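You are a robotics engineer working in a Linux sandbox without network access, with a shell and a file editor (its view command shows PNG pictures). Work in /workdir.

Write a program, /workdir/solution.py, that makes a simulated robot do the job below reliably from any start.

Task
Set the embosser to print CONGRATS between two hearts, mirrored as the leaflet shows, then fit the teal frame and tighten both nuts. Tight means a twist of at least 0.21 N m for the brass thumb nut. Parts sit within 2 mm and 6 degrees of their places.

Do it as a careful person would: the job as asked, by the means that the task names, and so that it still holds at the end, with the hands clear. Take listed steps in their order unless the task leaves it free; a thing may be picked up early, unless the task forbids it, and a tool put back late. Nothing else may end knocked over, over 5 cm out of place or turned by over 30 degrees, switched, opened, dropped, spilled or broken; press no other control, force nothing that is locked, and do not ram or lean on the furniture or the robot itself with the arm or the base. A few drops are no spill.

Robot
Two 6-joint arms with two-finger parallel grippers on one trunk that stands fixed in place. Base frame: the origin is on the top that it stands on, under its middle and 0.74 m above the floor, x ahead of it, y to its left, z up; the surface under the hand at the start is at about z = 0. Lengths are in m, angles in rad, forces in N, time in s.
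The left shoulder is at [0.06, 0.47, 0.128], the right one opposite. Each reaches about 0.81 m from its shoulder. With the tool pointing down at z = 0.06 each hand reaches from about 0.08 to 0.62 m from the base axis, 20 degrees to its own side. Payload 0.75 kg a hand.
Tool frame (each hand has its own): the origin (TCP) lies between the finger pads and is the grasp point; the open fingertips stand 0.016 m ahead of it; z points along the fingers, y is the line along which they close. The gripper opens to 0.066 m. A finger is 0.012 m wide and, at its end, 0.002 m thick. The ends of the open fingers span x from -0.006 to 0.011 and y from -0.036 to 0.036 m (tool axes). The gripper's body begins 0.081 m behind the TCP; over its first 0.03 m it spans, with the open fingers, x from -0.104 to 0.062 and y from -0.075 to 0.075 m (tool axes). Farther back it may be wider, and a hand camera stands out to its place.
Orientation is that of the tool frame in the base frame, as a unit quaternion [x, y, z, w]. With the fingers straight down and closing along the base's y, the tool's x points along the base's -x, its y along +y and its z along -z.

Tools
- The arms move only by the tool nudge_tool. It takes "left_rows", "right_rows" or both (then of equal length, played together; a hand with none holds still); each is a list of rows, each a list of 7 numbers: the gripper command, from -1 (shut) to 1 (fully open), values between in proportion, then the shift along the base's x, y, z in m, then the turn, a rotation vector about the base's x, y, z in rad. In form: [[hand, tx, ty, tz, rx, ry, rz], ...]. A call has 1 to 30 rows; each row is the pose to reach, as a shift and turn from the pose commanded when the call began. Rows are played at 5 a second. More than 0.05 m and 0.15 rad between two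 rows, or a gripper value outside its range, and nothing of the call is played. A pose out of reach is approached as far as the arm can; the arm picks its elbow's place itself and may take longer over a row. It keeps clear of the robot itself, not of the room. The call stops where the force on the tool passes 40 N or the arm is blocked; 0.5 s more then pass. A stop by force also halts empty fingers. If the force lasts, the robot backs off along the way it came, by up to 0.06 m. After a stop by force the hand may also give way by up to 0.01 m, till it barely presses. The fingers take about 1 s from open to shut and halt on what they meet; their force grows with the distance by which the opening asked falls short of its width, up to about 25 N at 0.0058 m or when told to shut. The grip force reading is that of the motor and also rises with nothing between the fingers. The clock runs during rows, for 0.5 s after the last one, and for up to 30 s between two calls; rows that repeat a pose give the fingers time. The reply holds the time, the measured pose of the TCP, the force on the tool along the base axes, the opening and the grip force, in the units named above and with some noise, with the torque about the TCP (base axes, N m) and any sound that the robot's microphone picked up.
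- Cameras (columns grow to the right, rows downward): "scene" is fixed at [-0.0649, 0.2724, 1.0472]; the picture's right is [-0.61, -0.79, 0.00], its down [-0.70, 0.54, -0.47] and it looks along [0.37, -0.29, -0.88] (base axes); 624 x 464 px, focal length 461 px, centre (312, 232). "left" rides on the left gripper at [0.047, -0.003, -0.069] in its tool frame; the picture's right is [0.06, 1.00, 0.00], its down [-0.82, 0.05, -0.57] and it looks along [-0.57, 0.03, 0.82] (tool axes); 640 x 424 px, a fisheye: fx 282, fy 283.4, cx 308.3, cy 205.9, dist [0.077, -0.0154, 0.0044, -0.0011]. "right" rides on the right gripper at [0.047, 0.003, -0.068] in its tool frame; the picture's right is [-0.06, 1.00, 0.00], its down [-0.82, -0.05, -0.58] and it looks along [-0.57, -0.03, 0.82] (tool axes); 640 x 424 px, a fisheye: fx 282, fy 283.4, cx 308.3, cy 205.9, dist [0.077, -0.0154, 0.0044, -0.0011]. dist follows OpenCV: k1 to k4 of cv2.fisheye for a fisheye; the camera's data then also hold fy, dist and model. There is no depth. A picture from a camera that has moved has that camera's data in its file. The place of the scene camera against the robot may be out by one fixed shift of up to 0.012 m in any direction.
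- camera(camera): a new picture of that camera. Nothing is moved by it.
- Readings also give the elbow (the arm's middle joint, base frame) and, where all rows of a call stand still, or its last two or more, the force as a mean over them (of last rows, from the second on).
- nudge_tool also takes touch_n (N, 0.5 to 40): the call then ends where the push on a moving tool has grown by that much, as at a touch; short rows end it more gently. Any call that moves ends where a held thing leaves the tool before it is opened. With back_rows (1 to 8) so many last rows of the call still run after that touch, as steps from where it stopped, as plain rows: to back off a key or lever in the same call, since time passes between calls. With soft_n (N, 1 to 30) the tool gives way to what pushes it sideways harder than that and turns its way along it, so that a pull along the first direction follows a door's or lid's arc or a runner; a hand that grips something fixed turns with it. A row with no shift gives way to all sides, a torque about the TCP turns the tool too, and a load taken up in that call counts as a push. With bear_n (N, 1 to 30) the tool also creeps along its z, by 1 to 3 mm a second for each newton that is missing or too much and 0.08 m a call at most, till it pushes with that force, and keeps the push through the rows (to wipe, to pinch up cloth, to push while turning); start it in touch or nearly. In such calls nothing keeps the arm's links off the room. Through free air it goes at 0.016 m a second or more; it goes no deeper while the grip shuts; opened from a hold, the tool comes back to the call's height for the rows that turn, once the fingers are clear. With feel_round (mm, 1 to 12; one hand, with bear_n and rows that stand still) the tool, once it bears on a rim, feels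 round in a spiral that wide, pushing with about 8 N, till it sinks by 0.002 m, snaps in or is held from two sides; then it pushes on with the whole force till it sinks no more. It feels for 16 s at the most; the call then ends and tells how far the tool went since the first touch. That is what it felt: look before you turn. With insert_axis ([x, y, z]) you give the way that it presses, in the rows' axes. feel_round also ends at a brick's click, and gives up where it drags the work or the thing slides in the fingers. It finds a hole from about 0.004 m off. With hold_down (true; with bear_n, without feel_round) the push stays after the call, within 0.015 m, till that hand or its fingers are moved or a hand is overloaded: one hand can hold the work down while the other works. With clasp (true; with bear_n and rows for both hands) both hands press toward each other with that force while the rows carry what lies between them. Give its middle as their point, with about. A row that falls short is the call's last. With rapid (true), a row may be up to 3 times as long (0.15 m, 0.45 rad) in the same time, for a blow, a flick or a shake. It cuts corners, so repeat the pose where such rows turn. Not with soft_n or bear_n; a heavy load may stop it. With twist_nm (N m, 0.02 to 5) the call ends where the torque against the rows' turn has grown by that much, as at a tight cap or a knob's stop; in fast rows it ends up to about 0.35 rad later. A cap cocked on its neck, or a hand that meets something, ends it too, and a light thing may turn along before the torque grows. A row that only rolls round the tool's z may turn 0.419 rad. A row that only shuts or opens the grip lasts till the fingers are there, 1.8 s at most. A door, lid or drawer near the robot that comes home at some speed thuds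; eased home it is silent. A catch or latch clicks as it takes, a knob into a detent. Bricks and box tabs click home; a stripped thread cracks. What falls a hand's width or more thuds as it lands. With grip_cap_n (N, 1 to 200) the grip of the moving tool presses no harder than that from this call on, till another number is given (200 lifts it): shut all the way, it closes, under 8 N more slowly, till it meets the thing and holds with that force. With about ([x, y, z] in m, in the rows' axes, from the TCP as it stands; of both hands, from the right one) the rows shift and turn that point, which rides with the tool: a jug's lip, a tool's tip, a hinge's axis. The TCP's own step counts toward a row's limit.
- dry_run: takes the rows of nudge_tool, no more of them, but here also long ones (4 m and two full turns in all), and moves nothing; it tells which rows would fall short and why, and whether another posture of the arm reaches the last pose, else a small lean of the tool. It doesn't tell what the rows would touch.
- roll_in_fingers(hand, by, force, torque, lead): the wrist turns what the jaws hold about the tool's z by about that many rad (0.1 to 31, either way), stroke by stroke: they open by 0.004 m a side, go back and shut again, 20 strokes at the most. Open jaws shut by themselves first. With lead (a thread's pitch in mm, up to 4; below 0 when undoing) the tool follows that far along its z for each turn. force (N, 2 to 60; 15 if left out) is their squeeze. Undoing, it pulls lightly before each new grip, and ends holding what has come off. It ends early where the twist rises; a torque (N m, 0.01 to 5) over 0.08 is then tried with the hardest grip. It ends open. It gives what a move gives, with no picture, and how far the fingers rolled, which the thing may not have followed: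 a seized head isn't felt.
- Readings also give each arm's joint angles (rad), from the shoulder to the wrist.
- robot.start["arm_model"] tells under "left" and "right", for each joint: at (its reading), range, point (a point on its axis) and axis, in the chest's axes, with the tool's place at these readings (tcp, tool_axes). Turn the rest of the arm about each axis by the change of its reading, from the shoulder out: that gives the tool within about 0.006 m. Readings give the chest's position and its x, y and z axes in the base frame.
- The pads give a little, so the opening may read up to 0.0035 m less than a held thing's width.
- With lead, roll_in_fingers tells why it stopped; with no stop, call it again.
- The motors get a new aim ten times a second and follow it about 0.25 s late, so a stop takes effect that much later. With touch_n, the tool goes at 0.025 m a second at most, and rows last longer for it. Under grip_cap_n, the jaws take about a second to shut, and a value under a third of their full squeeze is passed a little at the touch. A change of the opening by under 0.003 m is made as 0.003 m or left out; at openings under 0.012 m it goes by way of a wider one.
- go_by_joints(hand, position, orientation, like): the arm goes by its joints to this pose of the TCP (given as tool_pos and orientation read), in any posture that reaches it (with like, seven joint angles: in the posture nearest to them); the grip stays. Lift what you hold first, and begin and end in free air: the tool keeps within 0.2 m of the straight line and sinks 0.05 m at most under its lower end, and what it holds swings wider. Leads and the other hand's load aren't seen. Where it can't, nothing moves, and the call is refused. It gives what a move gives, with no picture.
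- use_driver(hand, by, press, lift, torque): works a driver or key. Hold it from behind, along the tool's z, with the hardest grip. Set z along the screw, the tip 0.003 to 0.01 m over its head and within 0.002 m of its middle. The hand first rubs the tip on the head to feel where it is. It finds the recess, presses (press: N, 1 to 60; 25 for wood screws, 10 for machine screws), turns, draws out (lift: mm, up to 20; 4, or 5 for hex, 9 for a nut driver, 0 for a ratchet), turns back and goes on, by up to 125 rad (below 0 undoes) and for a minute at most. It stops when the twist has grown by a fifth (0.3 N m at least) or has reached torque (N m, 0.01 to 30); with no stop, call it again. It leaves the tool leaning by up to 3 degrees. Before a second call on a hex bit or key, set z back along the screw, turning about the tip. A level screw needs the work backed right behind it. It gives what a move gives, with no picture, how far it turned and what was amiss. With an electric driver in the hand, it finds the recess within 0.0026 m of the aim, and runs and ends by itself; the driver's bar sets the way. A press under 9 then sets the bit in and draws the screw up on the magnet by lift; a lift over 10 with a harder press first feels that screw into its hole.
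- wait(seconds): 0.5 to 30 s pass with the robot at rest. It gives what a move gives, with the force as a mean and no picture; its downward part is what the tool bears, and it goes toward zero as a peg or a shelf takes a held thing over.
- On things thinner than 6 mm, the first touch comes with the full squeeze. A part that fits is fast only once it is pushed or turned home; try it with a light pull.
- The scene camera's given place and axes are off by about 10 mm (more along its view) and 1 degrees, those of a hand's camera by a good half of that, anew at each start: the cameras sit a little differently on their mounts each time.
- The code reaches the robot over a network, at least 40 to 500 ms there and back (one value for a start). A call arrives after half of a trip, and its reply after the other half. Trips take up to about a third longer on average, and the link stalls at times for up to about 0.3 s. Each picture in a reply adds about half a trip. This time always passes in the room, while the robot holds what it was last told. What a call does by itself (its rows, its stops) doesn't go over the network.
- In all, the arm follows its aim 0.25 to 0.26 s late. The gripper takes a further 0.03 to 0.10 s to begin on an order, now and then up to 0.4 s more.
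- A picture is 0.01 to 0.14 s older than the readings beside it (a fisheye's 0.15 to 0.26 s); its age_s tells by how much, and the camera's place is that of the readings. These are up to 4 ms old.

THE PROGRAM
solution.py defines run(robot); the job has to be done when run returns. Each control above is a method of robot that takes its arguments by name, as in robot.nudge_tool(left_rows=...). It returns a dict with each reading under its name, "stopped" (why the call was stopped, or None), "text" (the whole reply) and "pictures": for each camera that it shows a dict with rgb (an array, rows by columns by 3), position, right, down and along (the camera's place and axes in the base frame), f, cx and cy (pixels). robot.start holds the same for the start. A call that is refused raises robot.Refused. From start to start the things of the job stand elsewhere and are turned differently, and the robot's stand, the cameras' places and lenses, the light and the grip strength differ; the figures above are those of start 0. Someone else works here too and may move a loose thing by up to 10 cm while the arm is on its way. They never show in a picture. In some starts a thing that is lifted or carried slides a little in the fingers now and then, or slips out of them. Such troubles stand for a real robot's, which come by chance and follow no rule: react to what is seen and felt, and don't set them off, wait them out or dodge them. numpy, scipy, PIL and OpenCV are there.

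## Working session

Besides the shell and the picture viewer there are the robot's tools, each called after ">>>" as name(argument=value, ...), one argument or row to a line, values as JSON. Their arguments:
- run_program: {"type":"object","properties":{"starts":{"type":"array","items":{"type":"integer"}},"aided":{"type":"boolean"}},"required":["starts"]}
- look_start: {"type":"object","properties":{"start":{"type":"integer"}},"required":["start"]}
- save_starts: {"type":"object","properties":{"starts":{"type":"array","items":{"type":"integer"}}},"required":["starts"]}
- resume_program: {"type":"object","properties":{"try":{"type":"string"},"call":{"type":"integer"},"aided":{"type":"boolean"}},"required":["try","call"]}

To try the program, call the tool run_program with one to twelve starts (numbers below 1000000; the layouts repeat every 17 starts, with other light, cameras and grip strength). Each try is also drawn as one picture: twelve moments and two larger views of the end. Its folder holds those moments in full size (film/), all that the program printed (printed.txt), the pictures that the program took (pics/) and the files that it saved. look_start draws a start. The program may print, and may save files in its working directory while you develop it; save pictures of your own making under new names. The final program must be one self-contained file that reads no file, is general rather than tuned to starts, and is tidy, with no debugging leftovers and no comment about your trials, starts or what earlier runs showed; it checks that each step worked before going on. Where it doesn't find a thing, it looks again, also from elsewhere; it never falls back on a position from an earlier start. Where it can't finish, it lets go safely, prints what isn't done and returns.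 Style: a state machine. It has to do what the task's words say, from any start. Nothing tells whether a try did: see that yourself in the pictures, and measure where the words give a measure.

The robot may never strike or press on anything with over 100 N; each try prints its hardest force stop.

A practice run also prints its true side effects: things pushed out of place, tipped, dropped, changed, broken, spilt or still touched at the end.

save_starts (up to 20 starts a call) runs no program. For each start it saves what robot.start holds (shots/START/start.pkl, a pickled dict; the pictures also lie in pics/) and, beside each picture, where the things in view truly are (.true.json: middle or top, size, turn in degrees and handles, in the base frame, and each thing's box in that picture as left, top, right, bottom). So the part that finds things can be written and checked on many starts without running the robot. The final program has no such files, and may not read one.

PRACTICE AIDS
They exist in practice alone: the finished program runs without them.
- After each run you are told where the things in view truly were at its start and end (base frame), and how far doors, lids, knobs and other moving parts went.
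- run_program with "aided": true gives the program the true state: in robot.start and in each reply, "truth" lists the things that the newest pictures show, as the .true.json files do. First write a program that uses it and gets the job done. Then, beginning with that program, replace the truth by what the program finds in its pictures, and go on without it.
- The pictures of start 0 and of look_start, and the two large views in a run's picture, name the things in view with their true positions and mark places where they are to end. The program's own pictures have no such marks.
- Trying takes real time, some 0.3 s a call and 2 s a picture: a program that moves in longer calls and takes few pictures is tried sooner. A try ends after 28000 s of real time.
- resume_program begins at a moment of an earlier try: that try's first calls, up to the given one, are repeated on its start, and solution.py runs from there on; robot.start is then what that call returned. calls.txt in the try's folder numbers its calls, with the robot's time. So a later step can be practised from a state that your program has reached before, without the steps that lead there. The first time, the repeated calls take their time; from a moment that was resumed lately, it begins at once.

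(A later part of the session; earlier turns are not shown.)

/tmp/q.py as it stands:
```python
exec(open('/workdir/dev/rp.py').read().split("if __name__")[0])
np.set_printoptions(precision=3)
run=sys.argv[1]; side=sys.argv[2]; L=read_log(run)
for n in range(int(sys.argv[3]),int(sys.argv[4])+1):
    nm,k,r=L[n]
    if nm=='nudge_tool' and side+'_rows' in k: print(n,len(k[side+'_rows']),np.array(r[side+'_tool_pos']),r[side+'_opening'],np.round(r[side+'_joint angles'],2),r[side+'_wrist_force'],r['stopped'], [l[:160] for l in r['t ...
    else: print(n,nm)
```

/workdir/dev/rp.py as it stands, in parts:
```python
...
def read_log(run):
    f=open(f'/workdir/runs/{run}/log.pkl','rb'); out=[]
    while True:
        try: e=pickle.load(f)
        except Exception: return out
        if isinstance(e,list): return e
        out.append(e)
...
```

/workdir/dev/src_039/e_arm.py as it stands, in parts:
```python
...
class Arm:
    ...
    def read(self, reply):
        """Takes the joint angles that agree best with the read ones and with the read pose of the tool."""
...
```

```bash
cd /workdir; cat > /tmp/q2.py <<'E'
exec(open('/workdir/dev/rp.py').read().split("if __name__")[0])
L=read_log(sys.argv[1])
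print([(n,t['centre'][:2],t['yaw']) for n,(nm,k,r) in enumerate(L[:int(sys.argv[2])]) for t in r.get('truth',[]) if 'embosser rail' in t['name']])
E
python3 /tmp/q2.py 040_start105 47; python3 /tmp/q.py 040_start105 right 33 46; sed -n '/^3[0-9] t=.*choose/,+12p' runs/040_start105/trace.txt | cut -c1-150 | head -16;  python3 /tmp/q.py 040_start104 left 237 243
```

```text
[(0, [0.401, -0.125], -90.0), (1, [0.401, -0.125], -90.0), (2, [0.401, -0.125], -90.0), (3, [0.401, -0.125], -90.0), (4, [0.401, -0.125], -90.0), (5, [0.401, -0.125], -90.0), (6, [0.401, -0.125], -90.0), (7, [0.401, -0.125], -90.0), (8, [0.401, -0.125], -90.0), (9, [0.401, -0.125], -90.0), (10, [0.401, -0.125], -90.0), (11, [0.401, -0.125], -90.0), (12, [0.401, -0.125], -90.0), (13, [0.401, -0.125], -90.0), (14, [0.401, -0.125], -90.0), (15, [0.401, -0.125], -90.0), (16, [0.401, -0.125], -90.0), (17, [0.401, -0.125], -90.0), (18, [0.401, -0.125], -90.0), (19, [0.401, -0.125], -90.0), (20, [0.401, -0.125], -90.0), (21, [0.401, -0.125], -90.0), (22, [0.401, -0.125], -90.0), (23, [0.401, -0.125], -90.0), (24, [0.401, -0.125], -90.0), (25, [0.401, -0.125], -90.0), (26, [0.401, -0.125], -90.0), (27, [0.401, -0.125], -90.0), (28, [0.401, -0.125], -90.0), (29, [0.401, -0.125], -90.0), (30, [0.401, -0.125], -90.0), (31, [0.401, -0.125], -90.0), (32, [0.401, -0.125], -90.0), (33, [0.401, -0.125], -90.0), (34, [0.401, -0.125], -90.0), (35, [0.401, -0.125], -90.0), (36, [0.401, -0.125], -90.0), (37, [0.401, -0.125], -90.0), (38, [0.401, -0.125], -90.0), (39, [0.401, -0.125], -90.0), (40, [0.401, -0.125], -90.0), (41, [0.401, -0.125], -90.0), (42, [0.401, -0.125], -90.0), (43, [0.401, -0.125], -90.0), (44, [0.398, -0.125], -91.0), (45, [0.398, -0.125], -91.0), (46, [0.398, -0.125], -91.0)]
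33 nudge_tool
34 2 [ 0.292 -0.467  0.27 ] 0.0461 [-0.04 -0.39  0.    1.83  0.07  1.74  0.05] [4.5, 1.1, 4.1] None []
35 23 [ 0.615 -0.385  0.069] 0.0461 [0.13 0.85 0.   0.77 0.07 1.54 1.27] [-15.2, -3.7, -1.9] None []
36 camera
37 16 [ 0.612 -0.382  0.02 ] 0.0461 [0.13 0.88 0.   0.87 0.06 1.42 1.27] [4.1, 0.7, 2.6] None []
38 2 [ 0.614 -0.386  0.02 ] 0.0461 [0.13 0.88 0.   0.87 0.07 1.42 1.27] [-13.7, -0.7, 0.1] None []
39 2 [ 0.614 -0.385  0.02 ] 0.0461 [0.13 0.88 0.   0.86 0.07 1.42 1.27] [-17.7, -3.0, -0.4] None []
40 2 [ 0.613 -0.385  0.019] 0.0461 [0.13 0.89 0.   0.86 0.07 1.42 1.27] [-7.8, -2.1, 0.8] None []
41 2 [ 0.613 -0.385  0.018] 0.0265 [0.13 0.89 0.   0.86 0.07 1.43 1.27] [-3.0, -0.8, 1.4] None []
42 9 [ 0.613 -0.385  0.059] 0.0265 [0.13 0.87 0.   0.76 0.06 1.55 1.27] [-0.9, 1.1, -5.7] None []
43 camera
44 30 [ 0.176 -0.21   0.067] 0.0265 [ 1.37  0.43  0.    1.79 -0.32  1.74  2.78] [1.9, 9.5, -3.6] None []
45 9 [ 0.206 -0.146  0.047] 0.0265 [ 1.34  0.65  0.    1.46 -0.36  1.83  2.71] [-3.8, -10.8, 0.3] None []
46 2 [ 0.207 -0.146  0.047] 0.0504 [ 1.34  0.65  0.    1.46 -0.36  1.83  2.71] [-2.3, -6.1, 1.0] None []
32 t=71 choose  left
   grip right [ 615.3 -377.6   -0. ] direct True cost 0.2 open 0.046 q [0.13, 0.88, 0.87, 0.07, 1.42, 1.27] cpu 0.9
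32 t=71 approach the right nut left
   NUT 36 tilt 0 score 0.93 [ 616.1 -376.9   12.5] true ([0.613, -0.379, 0.009], 0)
   pic 36 right  parts ♥AEO♥SRCP[T][n]GN
36 t=84 grasp the right nut right
   opening 0.0265
42 t=96 choose the right nut right
   pic 43 right nut:46/54 parts ♥AEO♥SRCP[T]GN held [ 0.1 -0.1  0.   0.6  1.8 -0. ]
DROP 46 50.0 [ 214.5 -149.4   32.6]
46 t=108 recover the right nut right
   pic 50 right rail:123/127 frame:94/138 parts ♥AE[O][♥]SRCPTGN
50 t=113 choose the right nut right
237 30 [ 0.295 -0.127  0.169] 0.0403 [1.18 0.64 0.   0.94 0.06 0.95 1.99] [-5.5, 11.4, -1.8] None []
238 18 [-0.008 -0.27   0.077] 0.0403 [1.65 1.06 0.   0.56 0.09 0.65 2.79] [2.7, 19.6, 0.4] None []
239 camera
240 30 [-0.022 -0.136  0.104] 0.0403 [1.69 0.6  0.   1.2  0.08 0.81 2.01] [-1.4, -12.4, -0.4] None ["left hand out of reach, approached as far as the arm can: row 10 (row 10: the arm would meet the robot's body; short by 0.009 m and 0.052 rad)"]
241 2 [-0.022 -0.135  0.104] 0.0462 [1.69 0.59 0.   1.21 0.08 0.81 2.01] [-1.1, -9.6, -2.2] None []
242 camera
243 30 [-0.023 -0.135  0.104] 0.0462 [1.69 0.59 0.   1.21 0.08 0.81 2.  ] [-1.3, -12.7, -0.3] None ["left hand out of reach, approached as far as the arm can: row 1 (row 1: the arm would meet the robot's body; short by 0.01 m and 0.0 rad)"]
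```

```bash
cd /workdir; ls; ls dev | head -150 | tr '\n' ' '; wc -l src/*.py; cp -r src dev/src_041pre; cat dev/build.sh
```

```text
dev
pics
runs
shots
solution.py
src
start0
M12.pkl a.png b.png build.sh c.png crop.py dry.py ed.py exp_base.py fallen.pkl finger.pkl finger0.py finger1.py finger2.py fitgeo.py fric.py fric2.py fric3.py fric4.py geo.pkl geo.py geo2.pkl geo2.py kin0.py leaf1.py letters.pkl lib.py load_views.py maps.py mon.txt mont.py n1.py n2.py n3.py n4.py n5.py n6.py n7.py nuts.pkl nutsA.pkl nutsB.pkl offline0.py ov0.png ov1.png ov1.py ov2.png overview.py p1.py p2.py p3.py p4.py p5.py p6.py quant.py reads.py rec.py rp.py showlog.py slides.py src_021 src_023 src_031 src_033 src_034 src_035 src_036 src_037 src_039 strokes.py summ.py t1.py t10.py t11.py t2.py t20.py t21.py t22.py t3.py t30.py t31.py t32.py t33.py t34.py t35.py t36.py t4.py t40.py t41.py t42.py t43.py t44.py t45.py t46.py t47.py t48.py t48.sh t49.py t5.py t50.py t51.py t52.py t53.py t54.py t55.py t56.py t57.py t6.py t60.py t61.py t62.py t63.py t64.py t65.py t66.py t67.py t68.py t7.py t70.py t71.py t72.py t73.py t74.py t75.py t76.py t77.py t78.py t79.py t8.py t9.py t_fric.py t_survey.py tile1.py tiles.pkl timing.py unused.py w1.py wall.py x1.py x10.py x11.py x12.py x13.py x14.py x2.py x3.py x4.py x5.py x6.py    106 src/a_math.py
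   224 src/b_edges.py
   196 src/c_parts.py
    87 src/d_belief.py
   308 src/e_arm.py
   507 src/f_scene.py
   121 src/g_plan.py
   191 src/h_steps.py
   515 src/i_job.py
     4 src/z_run.py
  2259 total
#!/bin/bash
# usage: dev/build.sh [extra files appended]
cd /workdir; cat src/*.py "$@" > solution.py; python3 -m py_compile solution.py; rm -rf __pycache__; wc -l solution.py
```

```bash
cd /workdir; cat src/f_scene.py
```

```text
# ---------------------------------------------------------------- finding things

TABLE = np.array([[0.0, -0.7], [0.68, 0.32]])       # the part of the top that is searched
CELLS = np.stack(np.meshgrid(*[np.arange(*ends, 0.02) for ends in TABLE.T], [0.02], indexing="ij"), -1)[:, :, 0]
SLIDE = spread(*mm(0.5, 0.2, 2), 0.004, 0.008, 0.004)       # how a thing may move between the fingers
NUDGE = on_table(2 * MM, 0.01)                              # and on the table
# the larger moves that are tried where a thing fits badly: each a step from its believed pose, and a doubt
SHOVES = [(shift(x), on_table(3 * MM, 0.02)) for x in mm(0, -7, 7, -14, 14, -21, 21)]


def slips(thing):
    """The like for a held thing, which may also swivel between the pads."""
    pads = inv(thing.local) @ shift(z=10 * MM)
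    return [(pads @ pose(rot(Y_AXIS * angle)) @ inv(pads), 4 * SLIDE + anyhow(1.5 * MM, 0.06))
            for angle in (0, 0.2, -0.2, 0.4, -0.4, 0.6, -0.6, 0.8, -0.8)]


def closeness(point, radius):
    return np.exp(-0.5 * np.sum((CELLS - point)[..., :2] ** 2, -1) / radius ** 2)


def corners(box):
    B, lo, hi = box
    return apply(B, list(itertools.product(*zip(lo, hi))))


# how well a patch of colour matches a part, and the share of its outline that shows; a fallen nut has no fit
Sighting = collections.namedtuple("Sighting", "score share kind outline fit pose")


class View:
    """A picture of a hand camera, with that hand's fingers masked out."""

    def __init__(self, arm, rgb):
        self.arm, self.photo = arm, Photo(rgb, arm.lens)
        self.hulls = [apply(arm.pose(), hull) for hull in finger_hulls(arm.opening)]
        self.photo.clear &= ~self.silhouette(self.hulls, 2)
        self.seen, self.attempts = set(), {}

    def eye(self):
        return self.arm.camera.position()

    def pixels(self, points):
        return self.arm.lens.project(apply(inv(self.arm.camera.pose()), points))

    def silhouette(self, hulls, margin):
        mask = np.zeros(self.arm.lens.shape, np.uint8)
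        for hull in hulls:
            dense = np.linspace(hull[:, None], hull[None], 8).reshape(-1, 3)
            cv2.fillConvexPoly(mask, cv2.convexHull(np.round(self.pixels(dense)).astype(np.int32)), 1)
        return cv2.dilate(mask, np.ones((2 * margin + 1,) * 2, np.uint8)) > 0

    def sharpness(self, points):
        """Pixels to the millimetre on a level surface, along its foreshortened way."""
        way = self.eye() - points
        return self.arm.lens.f[0] * MM * way[..., 2] / np.sum(way ** 2, -1)

    def on_level(self, rays, z):
        rays = rays @ self.arm.camera.pose()[:3, :3].T
        eye = self.eye()
        return eye + rays * ((z - eye[2]) / np.minimum(rays[..., 2:], -0.05))

    def blobs(self, channel, threshold, skip=None, share=0.45):
        """For each patch of colour: the rays of its core, and whether all of it is in sight."""
        value = cv2.GaussianBlur(self.photo.channels[channel], (0, 0), 0.8)
        clear = self.photo.clear if skip is None else self.photo.clear & ~skip
        inner = cv2.erode(clear.astype(np.uint8), np.ones((3, 3), np.uint8), borderValue=0) > 0
        _, labels, stats, _ = cv2.connectedComponentsWithStats(((value > threshold) & clear).astype(np.uint8))
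        for label in np.flatnonzero(stats[1:, 4] > 25) + 1:
            u, v, w, h = stats[label, :4]
            window = np.s_[v:v + h, u:u + w]
            core = labels[window] == label
            core &= value[window] > share * np.percentile(value[window][core], 90)
            yield self.arm.lens.grid[window][core], bool(inner[window][core].all())

    def sweep(self, outline, low, high, yaws, cell):
        """The pose on the table, between two corners, at which the outline best agrees with the picture."""
        rows = outline.rows[outline.rows[:, 6:8].any(1)]
        pad = math.ceil(np.linalg.norm(rows[:, :2], axis=1).max() / cell) + 1
        nx, ny = np.ceil(np.subtract(high, low) / cell).astype(int)
        grid = (np.moveaxis(np.mgrid[-pad:nx + pad, -pad:ny + pad, :1], 0, -1)[:, :, 0]) * cell + np.r_[low, 0]
        heights, slopes = rows[:, 2].round(2), {}
        for z in np.unique(heights):
            uv = self.pixels(grid + z * UP)
            slope = np.array(np.gradient(cv2.GaussianBlur(self.photo.sample("light", uv), (0, 0), 0.7)))
            slopes[z] = slope / (np.hypot(*slope) + 0.03) * self.photo.shows(uv)
        found = []
        for yaw in yaws:
            R, score = rot(UP * yaw), np.zeros((nx, ny), np.float32)
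            for row, z in zip(rows, heights):
                i, j = np.round((R @ row[:3])[:2] / cell).astype(int) + pad
                rising, part = unit((R @ row[6:9])[:2]), slopes[z][:, i:i + nx, j:j + ny]
                score += rising[0] * part[0] + rising[1] * part[1]
            i, j = np.unravel_index(score.argmax(), score.shape)
            found.append((score[i, j], flat(low[0] + i * cell, low[1] + j * cell, yaw)))
        return max(found, key=lambda entry: entry[0])[1]


class Lies:
    """The ways in which a nut may lie: upright, upside down, on its collar's rim, on its knurl, or leaning."""

    def __init__(self):
        ways = [(0, 0), (180, 0), *itertools.product((46, 90, 68, 112, 135, 162), range(0, 360, 10))]
        self.poses = np.array([flat(0, 0, heading * DEG) @ lying(Y_AXIS * tilt * DEG) for tilt, heading in ways])
        self.leaning = np.array([tilt not in (0, 46, 90, 180) for tilt, _ in ways])

    def _about_middle(self, points):
        return np.einsum("hij,nj->hni", self.poses[:, :3, :3], points - MIDDLE)

    def _silhouettes(self, view, points, z):
        """For each way: where the nut's middle would be, and by how much its silhouette would miss the points'."""
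        eye = view.eye()
        sight = unit(points.mean(0) - eye)
        across = unit(np.cross(sight, X_AXIS))
        axes = np.stack([across, np.cross(sight, across), sight], 1)

        def reaches(cloud):
            local = (cloud - eye) @ axes
            return (local[..., :2] / local[..., 2:] @ RING[:, :2].T).max(-2)

        distances = (z + self.poses[:, 2] @ np.r_[MIDDLE, 1] - eye[2])[:, None] / sight[2]
        middles = eye + distances * sight
        misses = distances * (reaches(points) - reaches(middles[:, None] + self._about_middle(NUT_RIMS)))
        misses += 0.2 * MM + distances / view.arm.lens.f[0]     # a patch of colour is about a pixel too small
        aside = misses @ RING * 2 / len(RING)
        misses -= aside @ RING.T
        aside = aside @ axes.T
        return middles + aside - aside[:, 2:] * sight / sight[2], np.sqrt(misses.var(1) + 0.3 * misses.mean(1) ** 2)

    def fallen(self, view, points, z, bore_shows):
        """How well, and at what pose, a fallen nut on a level at z explains a patch of brass; None if no better
        than an upright one. The end that faces the camera should show its bore; only the top end is flat."""
        middles, misses = self._silhouettes(view, points, z)
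        facing = self.poses[:, :3, 2] @ unit(view.eye() - points.mean(0))
        rings = np.vstack([radius * RING for radius in mm(2.4, 5.3, 10)])
        ends = np.where(facing[:, None, None] > 0, *map(self._about_middle, (rings + NUT_HEIGHT * UP, rings)))
        bore, inner, outer = np.hsplit(view.photo.sample("light", view.pixels(middles[:, None] + ends)), 3)
        uneven = np.abs(np.mean(np.hsplit(outer - inner, 2), 0)).mean(1)
        flaws = 1 - np.clip((inner - bore) / 0.3, -1, 1).mean(1) + np.maximum(3 * np.sign(facing) * (uneven - 0.1), 0)
        costs = misses / MM + 0.2 * self.leaning + np.where(np.abs(facing) > 0.45, flaws, 1 if bore_shows else 0.35)
        best = costs.argmin()
        if misses[best] > 0.65 * MM or costs[best] > min(1.15, costs[0] - 0.2):
            return None
        R = self.poses[best, :3, :3]
        return 1 - costs[best] / 2, pose(R, middles[best] - R @ MIDDLE)


def extent(points):
    """Middle, short side, long side and the long side's direction of the rectangle round some points."""
    middle, sides, angle = cv2.minAreaRect((points[:, :2] / MM).astype(np.float32))
    return mm(*middle), min(sides) * MM, max(sides) * MM, (angle + 90 * (sides[1] > sides[0])) * DEG


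def across_the_table(T):
    """The same pose of a symmetric bar, with its x axis to the robot's right."""
    return T if T[1, 0] < 0 else T @ flat(0, 0, math.pi)


class Scene:
    """The things on the table, as the hand cameras have seen them."""

    YAWS = np.arange(48) * 7.5 * DEG

    def __init__(self, robot):
        self.belief = Belief()
        self.arms = [Arm(robot, side, self.belief) for side in ("right", "left")]
        self.glyphs = {letter: Glyph(letter) for letter in STROKES}
        self.templates = np.array([[standard(glyph.drawn(1.15 * Glyph.PATCH @ rot(UP * yaw) + glyph.middle))
                                    for yaw in self.YAWS] for glyph in self.glyphs.values()])
        self.nut_outline, self.lies = nut_outline(), Lies()
        self.nut_lost = False               # from then on a nut may have fallen over
        self.rail = self.frame = self.leaflet = None
        self.parts = []                     # tiles and nuts
        self.clutter = []                   # boxes round other things that may stand tall
        self.unseen = np.ones(CELLS.shape[:2])      # for each cell of the table: how likely it hides a part
        self.visits = np.zeros(CELLS.shape[:2])     # and how often it has been searched since a part went missing
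        for arm in self.arms:
            self.measure_mount(arm, robot.start["pictures"][arm.side]["rgb"])

    def things(self):
        return [thing for thing in (self.rail, self.frame, self.leaflet, *self.parts) if thing]

    def loose(self):
        return [part for part in self.parts if part.carrier is None]

    def forget(self, thing):
        """The thing is not where it was believed to be, but it will not be far."""
        if thing is self.frame:
            self.frame = None
        elif thing in self.parts:
            self.parts.remove(thing)
            self.nut_lost |= thing.kind == "nut"
            self.unseen += 10 * closeness(thing.position(), 0.07)
            self.visits *= 1 - closeness(thing.position(), 0.1)
        thing.put(thing.pose(), np.eye(6))

    def likeliest_hiding_place(self):
        """The middle of the stretch of table that most needs a look."""
        cells = CELLS.reshape(-1, 3)
        covered = hidden(cells, 100 * UP, self.clutter + self.leaflet.boxes()).reshape(self.unseen.shape)
        score = cv2.GaussianBlur(self.unseen * ~covered, (0, 0), 2.2, borderType=cv2.BORDER_CONSTANT)
        target = cells[np.argmax(score * 0.3 ** self.visits)]
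        self.visits += closeness(target, 0.05)
        return target

    def pin_frame(self, home):
        """On its studs the frame has next to no play, and the countersinks of its holes show."""
        self.frame.put(self.rail.pose() @ home, spread(*mm(0.3, 0.3, 0.1), 0.001, 0.0005, 0.002), self.rail)
        self.frame.outline = frame_outline(4.5 * MM)

    def doubt_heading(self, arm):
        """One arm alone cannot tell an error of its first joint from a turn of all things about that joint."""
        way, twist = np.eye(len(self.belief.cov))[arm.slot.start], arm.sensitivity()[:, arm.slot.start]
        for thing in self.things():
            way[thing.slot] = adjoint(inv(thing.pose())) @ twist
        self.belief.cov += (1.3 * DEG) ** 2 * np.outer(way, way)

    # -- following known things

    def measure_mount(self, arm, rgb):
        """Finds how the camera sits on its hand, from the fingers that it sees."""
        fingers = Thing(self.belief, "fingers", finger_outline(arm.opening), np.eye(4), anyhow(0.2 * MM, 0.002), arm)
        T, H = self.belief.expect(fingers, arm.camera)
        photo, best = Photo(rgb, arm.lens), None
        for leap in sorted(itertools.product(mm(0, -8, 8), mm(0, -8, 8), mm(0, -11, 11, -22, 22)), key=np.linalg.norm):
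            fit = fit_outline(photo, fingers.outline, shift(*leap) @ T, H @ self.belief.cov @ H.T, starts=300)
            if fit and (best is None or fit.count * fit.share > best.count * best.share):
                best = fit
            if best and best.share > 0.93 and best.count > 115:
                break
        if best and best.share > 0.6:
            self.belief.absorb(fingers, arm.camera, best)

    def riders(self, view, carrier):
        """The things that ride on the carrier and are large enough in the picture to be measured."""
        return [thing for thing in self.things()
                if thing.carrier is carrier and (thing is self.frame or view.sharpness(thing.position()) > 1)]

    def blockers(self, thing, T, riders):
        """The boxes of other things that may hide the thing at T, in its axes."""
        others = [other for other in self.things() if other not in (thing, self.rail, *riders)]
        if thing in self.parts:
            others = [other for other in others
                      if other not in self.parts or np.linalg.norm(other.position() - T[:3, 3]) < 0.12]
        return moved_boxes([box for other in others for box in other.boxes()], inv(T))

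    def fit(self, view, thing, leap=np.eye(4), extra=0.0, starts=80, riders=()):
        T, H = self.belief.expect(thing, view.arm.camera)
        cov = 2 * H @ self.belief.cov @ H.T + anyhow(0.15 * MM, 0.001) + extra
        outline = thing.outline
        for rider in riders:
            outline = outline.joined(rider.outline, rider.local)
        blockers = self.blockers(thing, thing.pose() @ leap, riders)
        return fit_outline(view.photo, outline, T @ leap, cov, blockers, starts=starts)

    def track(self, view, thing, stray=0.0, leaps=(), share=0.55, count=30, riders=()):
        """Measures a thing near where it is believed to be: it may have strayed a little, or made one of the leaps.
        Together with its riders it is measured only roughly, but no single edge can mislead."""
        fit = self.fit(view, thing, extra=stray, riders=riders)
        if fit and (fit.share < (share if thing.carrier in self.arms else 0.8) or fit.share_of(ACROSS, 1.0) < 0.5):
            to_beat = fit.count + 4
            for leap, cov in leaps:
                other = self.fit(view, thing, leap, cov, riders=riders)
                if other and other.count > to_beat and other.share > fit.share + 0.03:
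                    fit, stray, to_beat = other, cov, other.count
        view.attempts[thing] = fit
        if not fit or fit.share < share or fit.count < count:
            return
        T, H = self.belief.expect(thing, view.arm.camera)
        surprise, expected = pose_to_step(inv(T) @ fit.T), H @ self.belief.cov @ H.T + anyhow(0.15 * MM, 0.003)
        if np.any(stray) and surprise @ np.linalg.solve(expected, surprise) > 25:
            thing.doubt(stray + np.outer(surprise, surprise))
        self.belief.absorb(thing, view.arm.camera, fit, 4 if riders else 1)
        view.seen.add(thing)

    def observe(self, arm):
        """Takes a picture and brings everything that it shows up to date."""
        view = View(arm, arm.snap())
        riders = self.riders(view, self.rail) if self.rail else []
        if riders:
            self.track(view, self.rail, NUDGE, SHOVES, riders=riders)
        for thing in self.things():
            if thing.carrier in self.arms:
                thing.doubt(SLIDE / 40)
                self.track(view, thing, SLIDE, slips(thing), share=0.62)
            elif thing in riders and thing is not self.frame:
                thing.doubt(on_table(0.05 * MM, 0.002))
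                self.track(view, thing, on_table(0.5 * MM, 0.02), share=0.62, count=20)
            elif thing in riders or riders and thing is self.rail:
                self.track(view, thing)
            elif thing in (self.rail, self.frame):
                self.track(view, thing, NUDGE, SHOVES)
        if self.rail:
            self.find_parts(view)
        return view

    def _best_of(self, view, thing, guesses, share, count):
        """Puts the thing at the guess (a pose and a doubt) that fits best, if any fits well."""
        before, riders, fits = thing.pose(), self.riders(view, thing), []
        for guess, cov in guesses:
            thing.put(guess, cov)
            fits.append((self.fit(view, thing, starts=300, riders=riders), guess, cov))
        fits = [entry for entry in fits if entry[0] and entry[0].share > share and entry[0].count > count]
        if not fits:
            thing.put(before, on_table(0.01, 0.05))
            return False
        enough = 0.97 * max(fit.count * fit.share for fit, _, _ in fits)
        fit, guess, cov = next(entry for entry in fits if entry[0].count * entry[0].share >= enough)
        thing.put(guess, 4 * cov)
        self.belief.absorb(thing, view.arm.camera, fit, 4 if riders else 1)
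        self.track(view, thing)
        return True

    # -- finding the large things

    @staticmethod
    def _teal_bars(view, z):
        """The poses that the frame may have, if it lies at this height."""
        for rays, whole in view.blobs("teal", 0.3):
            middle, width, length, yaw = extent(view.on_level(rays, z + FRAME_HEIGHT))
            if 0.03 < width < 0.085 and 0.22 < length < 0.42:
                slack = 0 if whole else max(0.32 - length, 0) / 2
                yield from (across_the_table(flat(*middle, yaw, z) @ shift(x)) for x in {-slack, 0, slack})

    def find_frame(self, view):
        """At first the frame lies on the table. If it is lost later, it may lie on other things, and tilted."""
        frame = self.frame or Thing(self.belief, "frame", frame_outline(), np.eye(4), np.eye(6))
        level, tilted = on_table(0.02, 0.06), spread(0.02, 0.02, 0.01, 0.12, 0.06, 0.06)
        ways = [(0, level), (RAIL_TOP, level), (RAIL_TOP, tilted), (STUD_TOP, tilted)][:4 if self.rail else 1]
        if self._best_of(view, frame, [(T, cov) for z, cov in ways for T in self._teal_bars(view, z)], 0.65, 80):
            self.frame = frame
            return True
        return False

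    def find_rail(self, view):
        rail = self.rail or Thing(self.belief, "rail", rail_outline(), np.eye(4), np.eye(6))
        if self.frame.carrier is rail:
            guesses = [(T @ shift(z=-RAIL_TOP), on_table(0.02, 0.06)) for T in self._teal_bars(view, RAIL_TOP)]
        else:
            best = view.sweep(rail.outline, (0.1, -0.5), (0.58, 0.2), np.arange(-120, -59, 2) * DEG, 2 * MM)
            guesses = [(best @ shift(k * POCKET_PITCH), on_table(3 * MM, 0.02)) for k in (-1, 0, 1)]
        if self._best_of(view, rail, guesses, 0.65, 100):
            self.rail = rail
            return True
        return False

    def find_leaflet(self, view):
        leaflet = self.leaflet or Thing(self.belief, "leaflet", leaflet_outline(), np.eye(4), np.eye(6))
        behind = max(self.rail.position()[0], self.frame.position()[0]) + 0.025
        yaws = np.arange(-102, -77, 2) * DEG
        best = view.sweep(leaflet.outline, (behind, -0.45), (behind + 0.15, 0.15), yaws, 4 * MM)
        if self._best_of(view, leaflet, [(best, spread(*mm(8, 4, 1), 0.03, 0.002, 0.02))], 0.6, 45):
            self.leaflet = leaflet

    # -- finding tiles and nuts

    def _try_pose(self, view, outline, T, turn_sigma):
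        """Fits a part that stands at about T; gives the fit and the pose that it finds."""
        camera = view.arm.camera.pose()
        reach = np.linalg.norm(T[:3, 3] - camera[:3, 3])
        cov = spread(*np.array([0.008, 0.008, 0.005]) * (reach + 0.08), 0.006, 0.006, turn_sigma)
        near = [box for thing in self.parts if 0.015 < np.linalg.norm(thing.position() - T[:3, 3]) < 0.07
                for box in thing.boxes()]
        fit = fit_outline(view.photo, outline, inv(camera) @ T, cov, moved_boxes(near, inv(T)), starts=12)
        return fit, fit and camera @ fit.T

    def _read_tile(self, view, points, z):
        middle = points.mean(0)
        scores = self.templates @ standard(view.photo.sample("red", view.pixels(middle + 1.15 * Glyph.PATCH)))
        best = None
        for index in np.argsort(-scores.max(1))[:3]:
            if scores[index].max() < max(0.55, scores.max() - 0.1):
                break
            glyph = list(self.glyphs.values())[index]
            guess = flat(*middle[:2], self.YAWS[scores[index].argmax()], z) @ shift(*-glyph.middle)
            fit, T = self._try_pose(view, glyph.outline, guess, 0.12)
            if fit and glyph.letter == "O":
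                fit, T = max((self._try_pose(view, glyph.outline, guess @ flat(0, 0, turn * DEG), 0.15)
                              for turn in range(0, 180, 22)), key=lambda entry: entry[0].count if entry[0] else 0)
            if fit and fit.share_of(BODY) > 0.3:
                likeness = glyph.likeness(view.photo, fit.T)
                if likeness > 0.75 and (best is None or likeness > best.score):
                    best = Sighting(likeness, fit.share, glyph.letter, glyph.outline, fit, T)
        return best

    def _read_upright_nut(self, view, points, z):
        fit, T = self._try_pose(view, self.nut_outline, flat(*extent(points)[0], 0, z), 0.001)
        if not fit or fit.share_of(BODY) < 0.6:
            return None
        uv = view.arm.lens.project(apply(fit.T, mm(1.5, 8)[:, None, None] * RING + NUT_HEIGHT * UP))
        bore, face = np.median(view.photo.sample("brass", uv) + view.photo.sample("light", uv), 1)
        return Sighting(fit.share, fit.share, "nut", self.nut_outline, fit, T) if face - bore > 0.15 else None

    def _read_nut(self, view, points, z):
        upright = self._read_upright_nut(view, points, z)
        if self.nut_lost and not hidden(points[:1], 100 * UP, self.clutter, 0.02)[0]:
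            if fallen := self.lies.fallen(view, points, z, upright is not None):
                score, T = fallen
                return Sighting(score, 1.0, "nut", Outline(NUT_BOXES), None, T)
        return upright

    def _supports(self, view, ray, height):
        """The heights at which a part that is seen along this ray may stand."""
        heights = [0.0]
        for thing, top, half in ((self.rail, RAIL_TOP, mm(165, 32)), (self.frame, FRAME_HEIGHT, mm(163, 26))):
            if thing and thing.carrier not in self.arms:
                z = thing.position()[2] + top
                if np.all(np.abs(apply(inv(thing.pose()), view.on_level(ray, z + height))[:2]) < half):
                    heights += [z, POCKET_FLOOR] if thing is self.rail else [z, z + NUT_REST] if thing.carrier else [z]
        return heights

    def _in_plain_sight(self, view, points, but=None):
        boxes = [box for thing in self.things() if thing is not but for box in thing.boxes()] + self.clutter
        return view.photo.shows(view.pixels(points)) & ~hidden(points, view.eye(), boxes, 2 * MM)

    def find_parts(self, view):
        """Updates the loose tiles and nuts from a picture: new ones, moved ones and ones that have gone."""
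        skip = view.silhouette([corners(box) for thing in self.things() if thing.carrier or thing is self.leaflet
                                for box in thing.boxes() if thing is not self.frame or thing.carrier is view.arm], 2)
        missed, hints = self.loose(), []
        letters = "red", 0.16, 25.3 * MM, mm(7, 26), self._read_tile
        nuts = "yellow or glare", 0.42, 12 * MM, mm(16, 48), self._read_nut
        for channel, threshold, height, (least, most), read in (letters, nuts):
            for rays, whole in view.blobs(channel, threshold, skip):
                sightings, places = [], []
                for z in self._supports(view, rays.mean(0), height):
                    points = view.on_level(rays, z + height)
                    _, width, length, _ = extent(points)
                    if least < length < most and view.sharpness(points.mean(0)) > 0.6:
                        places.append(points.mean(0))
                        sightings.append(whole and least < width and read(view, points, z))
                sightings = [sighting for sighting in sightings if sighting]
                if sightings:
                    part = self._note(view, max(sightings, key=lambda sighting: sighting.score + sighting.share))
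                    missed = [other for other in missed if other is not part]
                else:
                    hints += places[:1]
        for part in missed:
            box = part.pose(), mm(-14, -14, 18), mm(14, 14, 27)
            if view.sharpness(part.position()) > max(0.8, 0.7 * part.quality) and \
                    self._in_plain_sight(view, corners(box), part).all():
                patch = view.silhouette([corners(box)], 0)
                if part.kind != "nut" or np.sum(view.photo.channels["yellow"][patch] > 0.42) < 20:
                    self.forget(part)
        self._update_unseen(view, hints)

    def _update_unseen(self, view, hints):
        """What was in plain sight hides nothing, except where a patch of red or brass could not be made out."""
        cells = CELLS.reshape(-1, 3)
        shown = np.all([self._in_plain_sight(view, cells + offset) for offset in
                        mm((17, 0, 8), (-17, 0, 8), (0, 17, 8), (0, -17, 8))], 0) & (view.sharpness(cells) > 0.7)
        self.unseen *= np.where(shown, 0.15, 1).reshape(self.unseen.shape)
        for place in hints:
            if all(np.linalg.norm((place - part.position())[:2]) > 0.02 for part in self.parts):
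                self.unseen = np.maximum(self.unseen, 6 * closeness(place, 0.025))

    def _note(self, view, sighting):
        """Adds a part, or brings one up to date. A poor sighting does not overrule a good one."""
        score, share, kind, outline, fit, T = sighting
        quality = score * min(share / 0.8, 1) ** 2 * view.sharpness(T[:3, 3])
        known = [part for part in self.loose() if np.linalg.norm(apply(part.pose() - T, MIDDLE)[:2]) < 0.014]
        part = known[0] if known else Thing(self.belief, kind, outline, T, np.eye(6))
        if not known:
            self.parts.append(part)
        period = 1e-3 if kind == "nut" else math.pi if kind in SAME_UPSIDE_DOWN else 2 * math.pi
        turn = round(yaw_of(inv(T) @ part.pose()) / period) * period
        T = T @ flat(0, 0, turn)
        step = pose_to_step(inv(part.pose()) @ T)
        same = known and part.kind == kind and np.linalg.norm(step[3:]) < 0.25
        if same and fit and np.linalg.norm(step[:3]) < 2 * MM + 2 * MM / min(quality, part.quality):
            part.doubt(on_table(0.3 * MM, 0.02))
        elif quality > min(0.85 * part.quality, 1.2) or same:
            z = T[2, 3] if T[2, 3] > 5 * MM else 0.0
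            part.put(flat(*T[:2, 3], yaw_of(T), z) if fit else T, on_table(0.01, 0.2) + spread(0, 0, z / 10, 0, 0, 0))
            part.quality = 0.0
        else:
            return part
        view.seen.add(part)
        part.kind, part.outline, part.quality = kind, outline, max(part.quality, quality)
        if fit:
            self.belief.absorb(part, view.arm.camera, fit.turned(turn))
        return part

    def doubt_readings(self, parts):
        """One of these parts may have been taken for what it is not."""
        for part in parts:
            part.quality = min(part.quality, 0.5)
            self.unseen += 3 * closeness(part.position(), 0.025)

    # -- finding what stands in the way

    def find_clutter(self, view):
        """A wooden stand belongs to another kit: tall things stand on it, and beyond it."""
        skip = view.silhouette([corners(box) for box in self.leaflet.boxes()], 4) if self.leaflet else None
        for rays, _ in view.blobs("yellow", 0.33, skip):
            points = view.on_level(rays, 0.03)
            points = points[(view.eye()[2] - 0.03 > 0.65 * np.linalg.norm(points - view.eye(), axis=1)) &
                            np.all((points[:, :2] > TABLE[0]) & (points[:, :2] < TABLE[1]), 1)]
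            if len(points) > 50:
                middle, width, length, yaw = extent(points)
                if width > 0.04 and length > 0.06:
                    away = math.copysign(math.pi / 2, middle[1] - self.rail.position()[1])
                    half = np.array([length, width, 0]) / 2
                    self.clutter += [(flat(*middle, yaw), -half, half + 0.115 * UP),
                                     (flat(*middle, away), mm(70, -60, 0), mm(400, 60, 135))]
```

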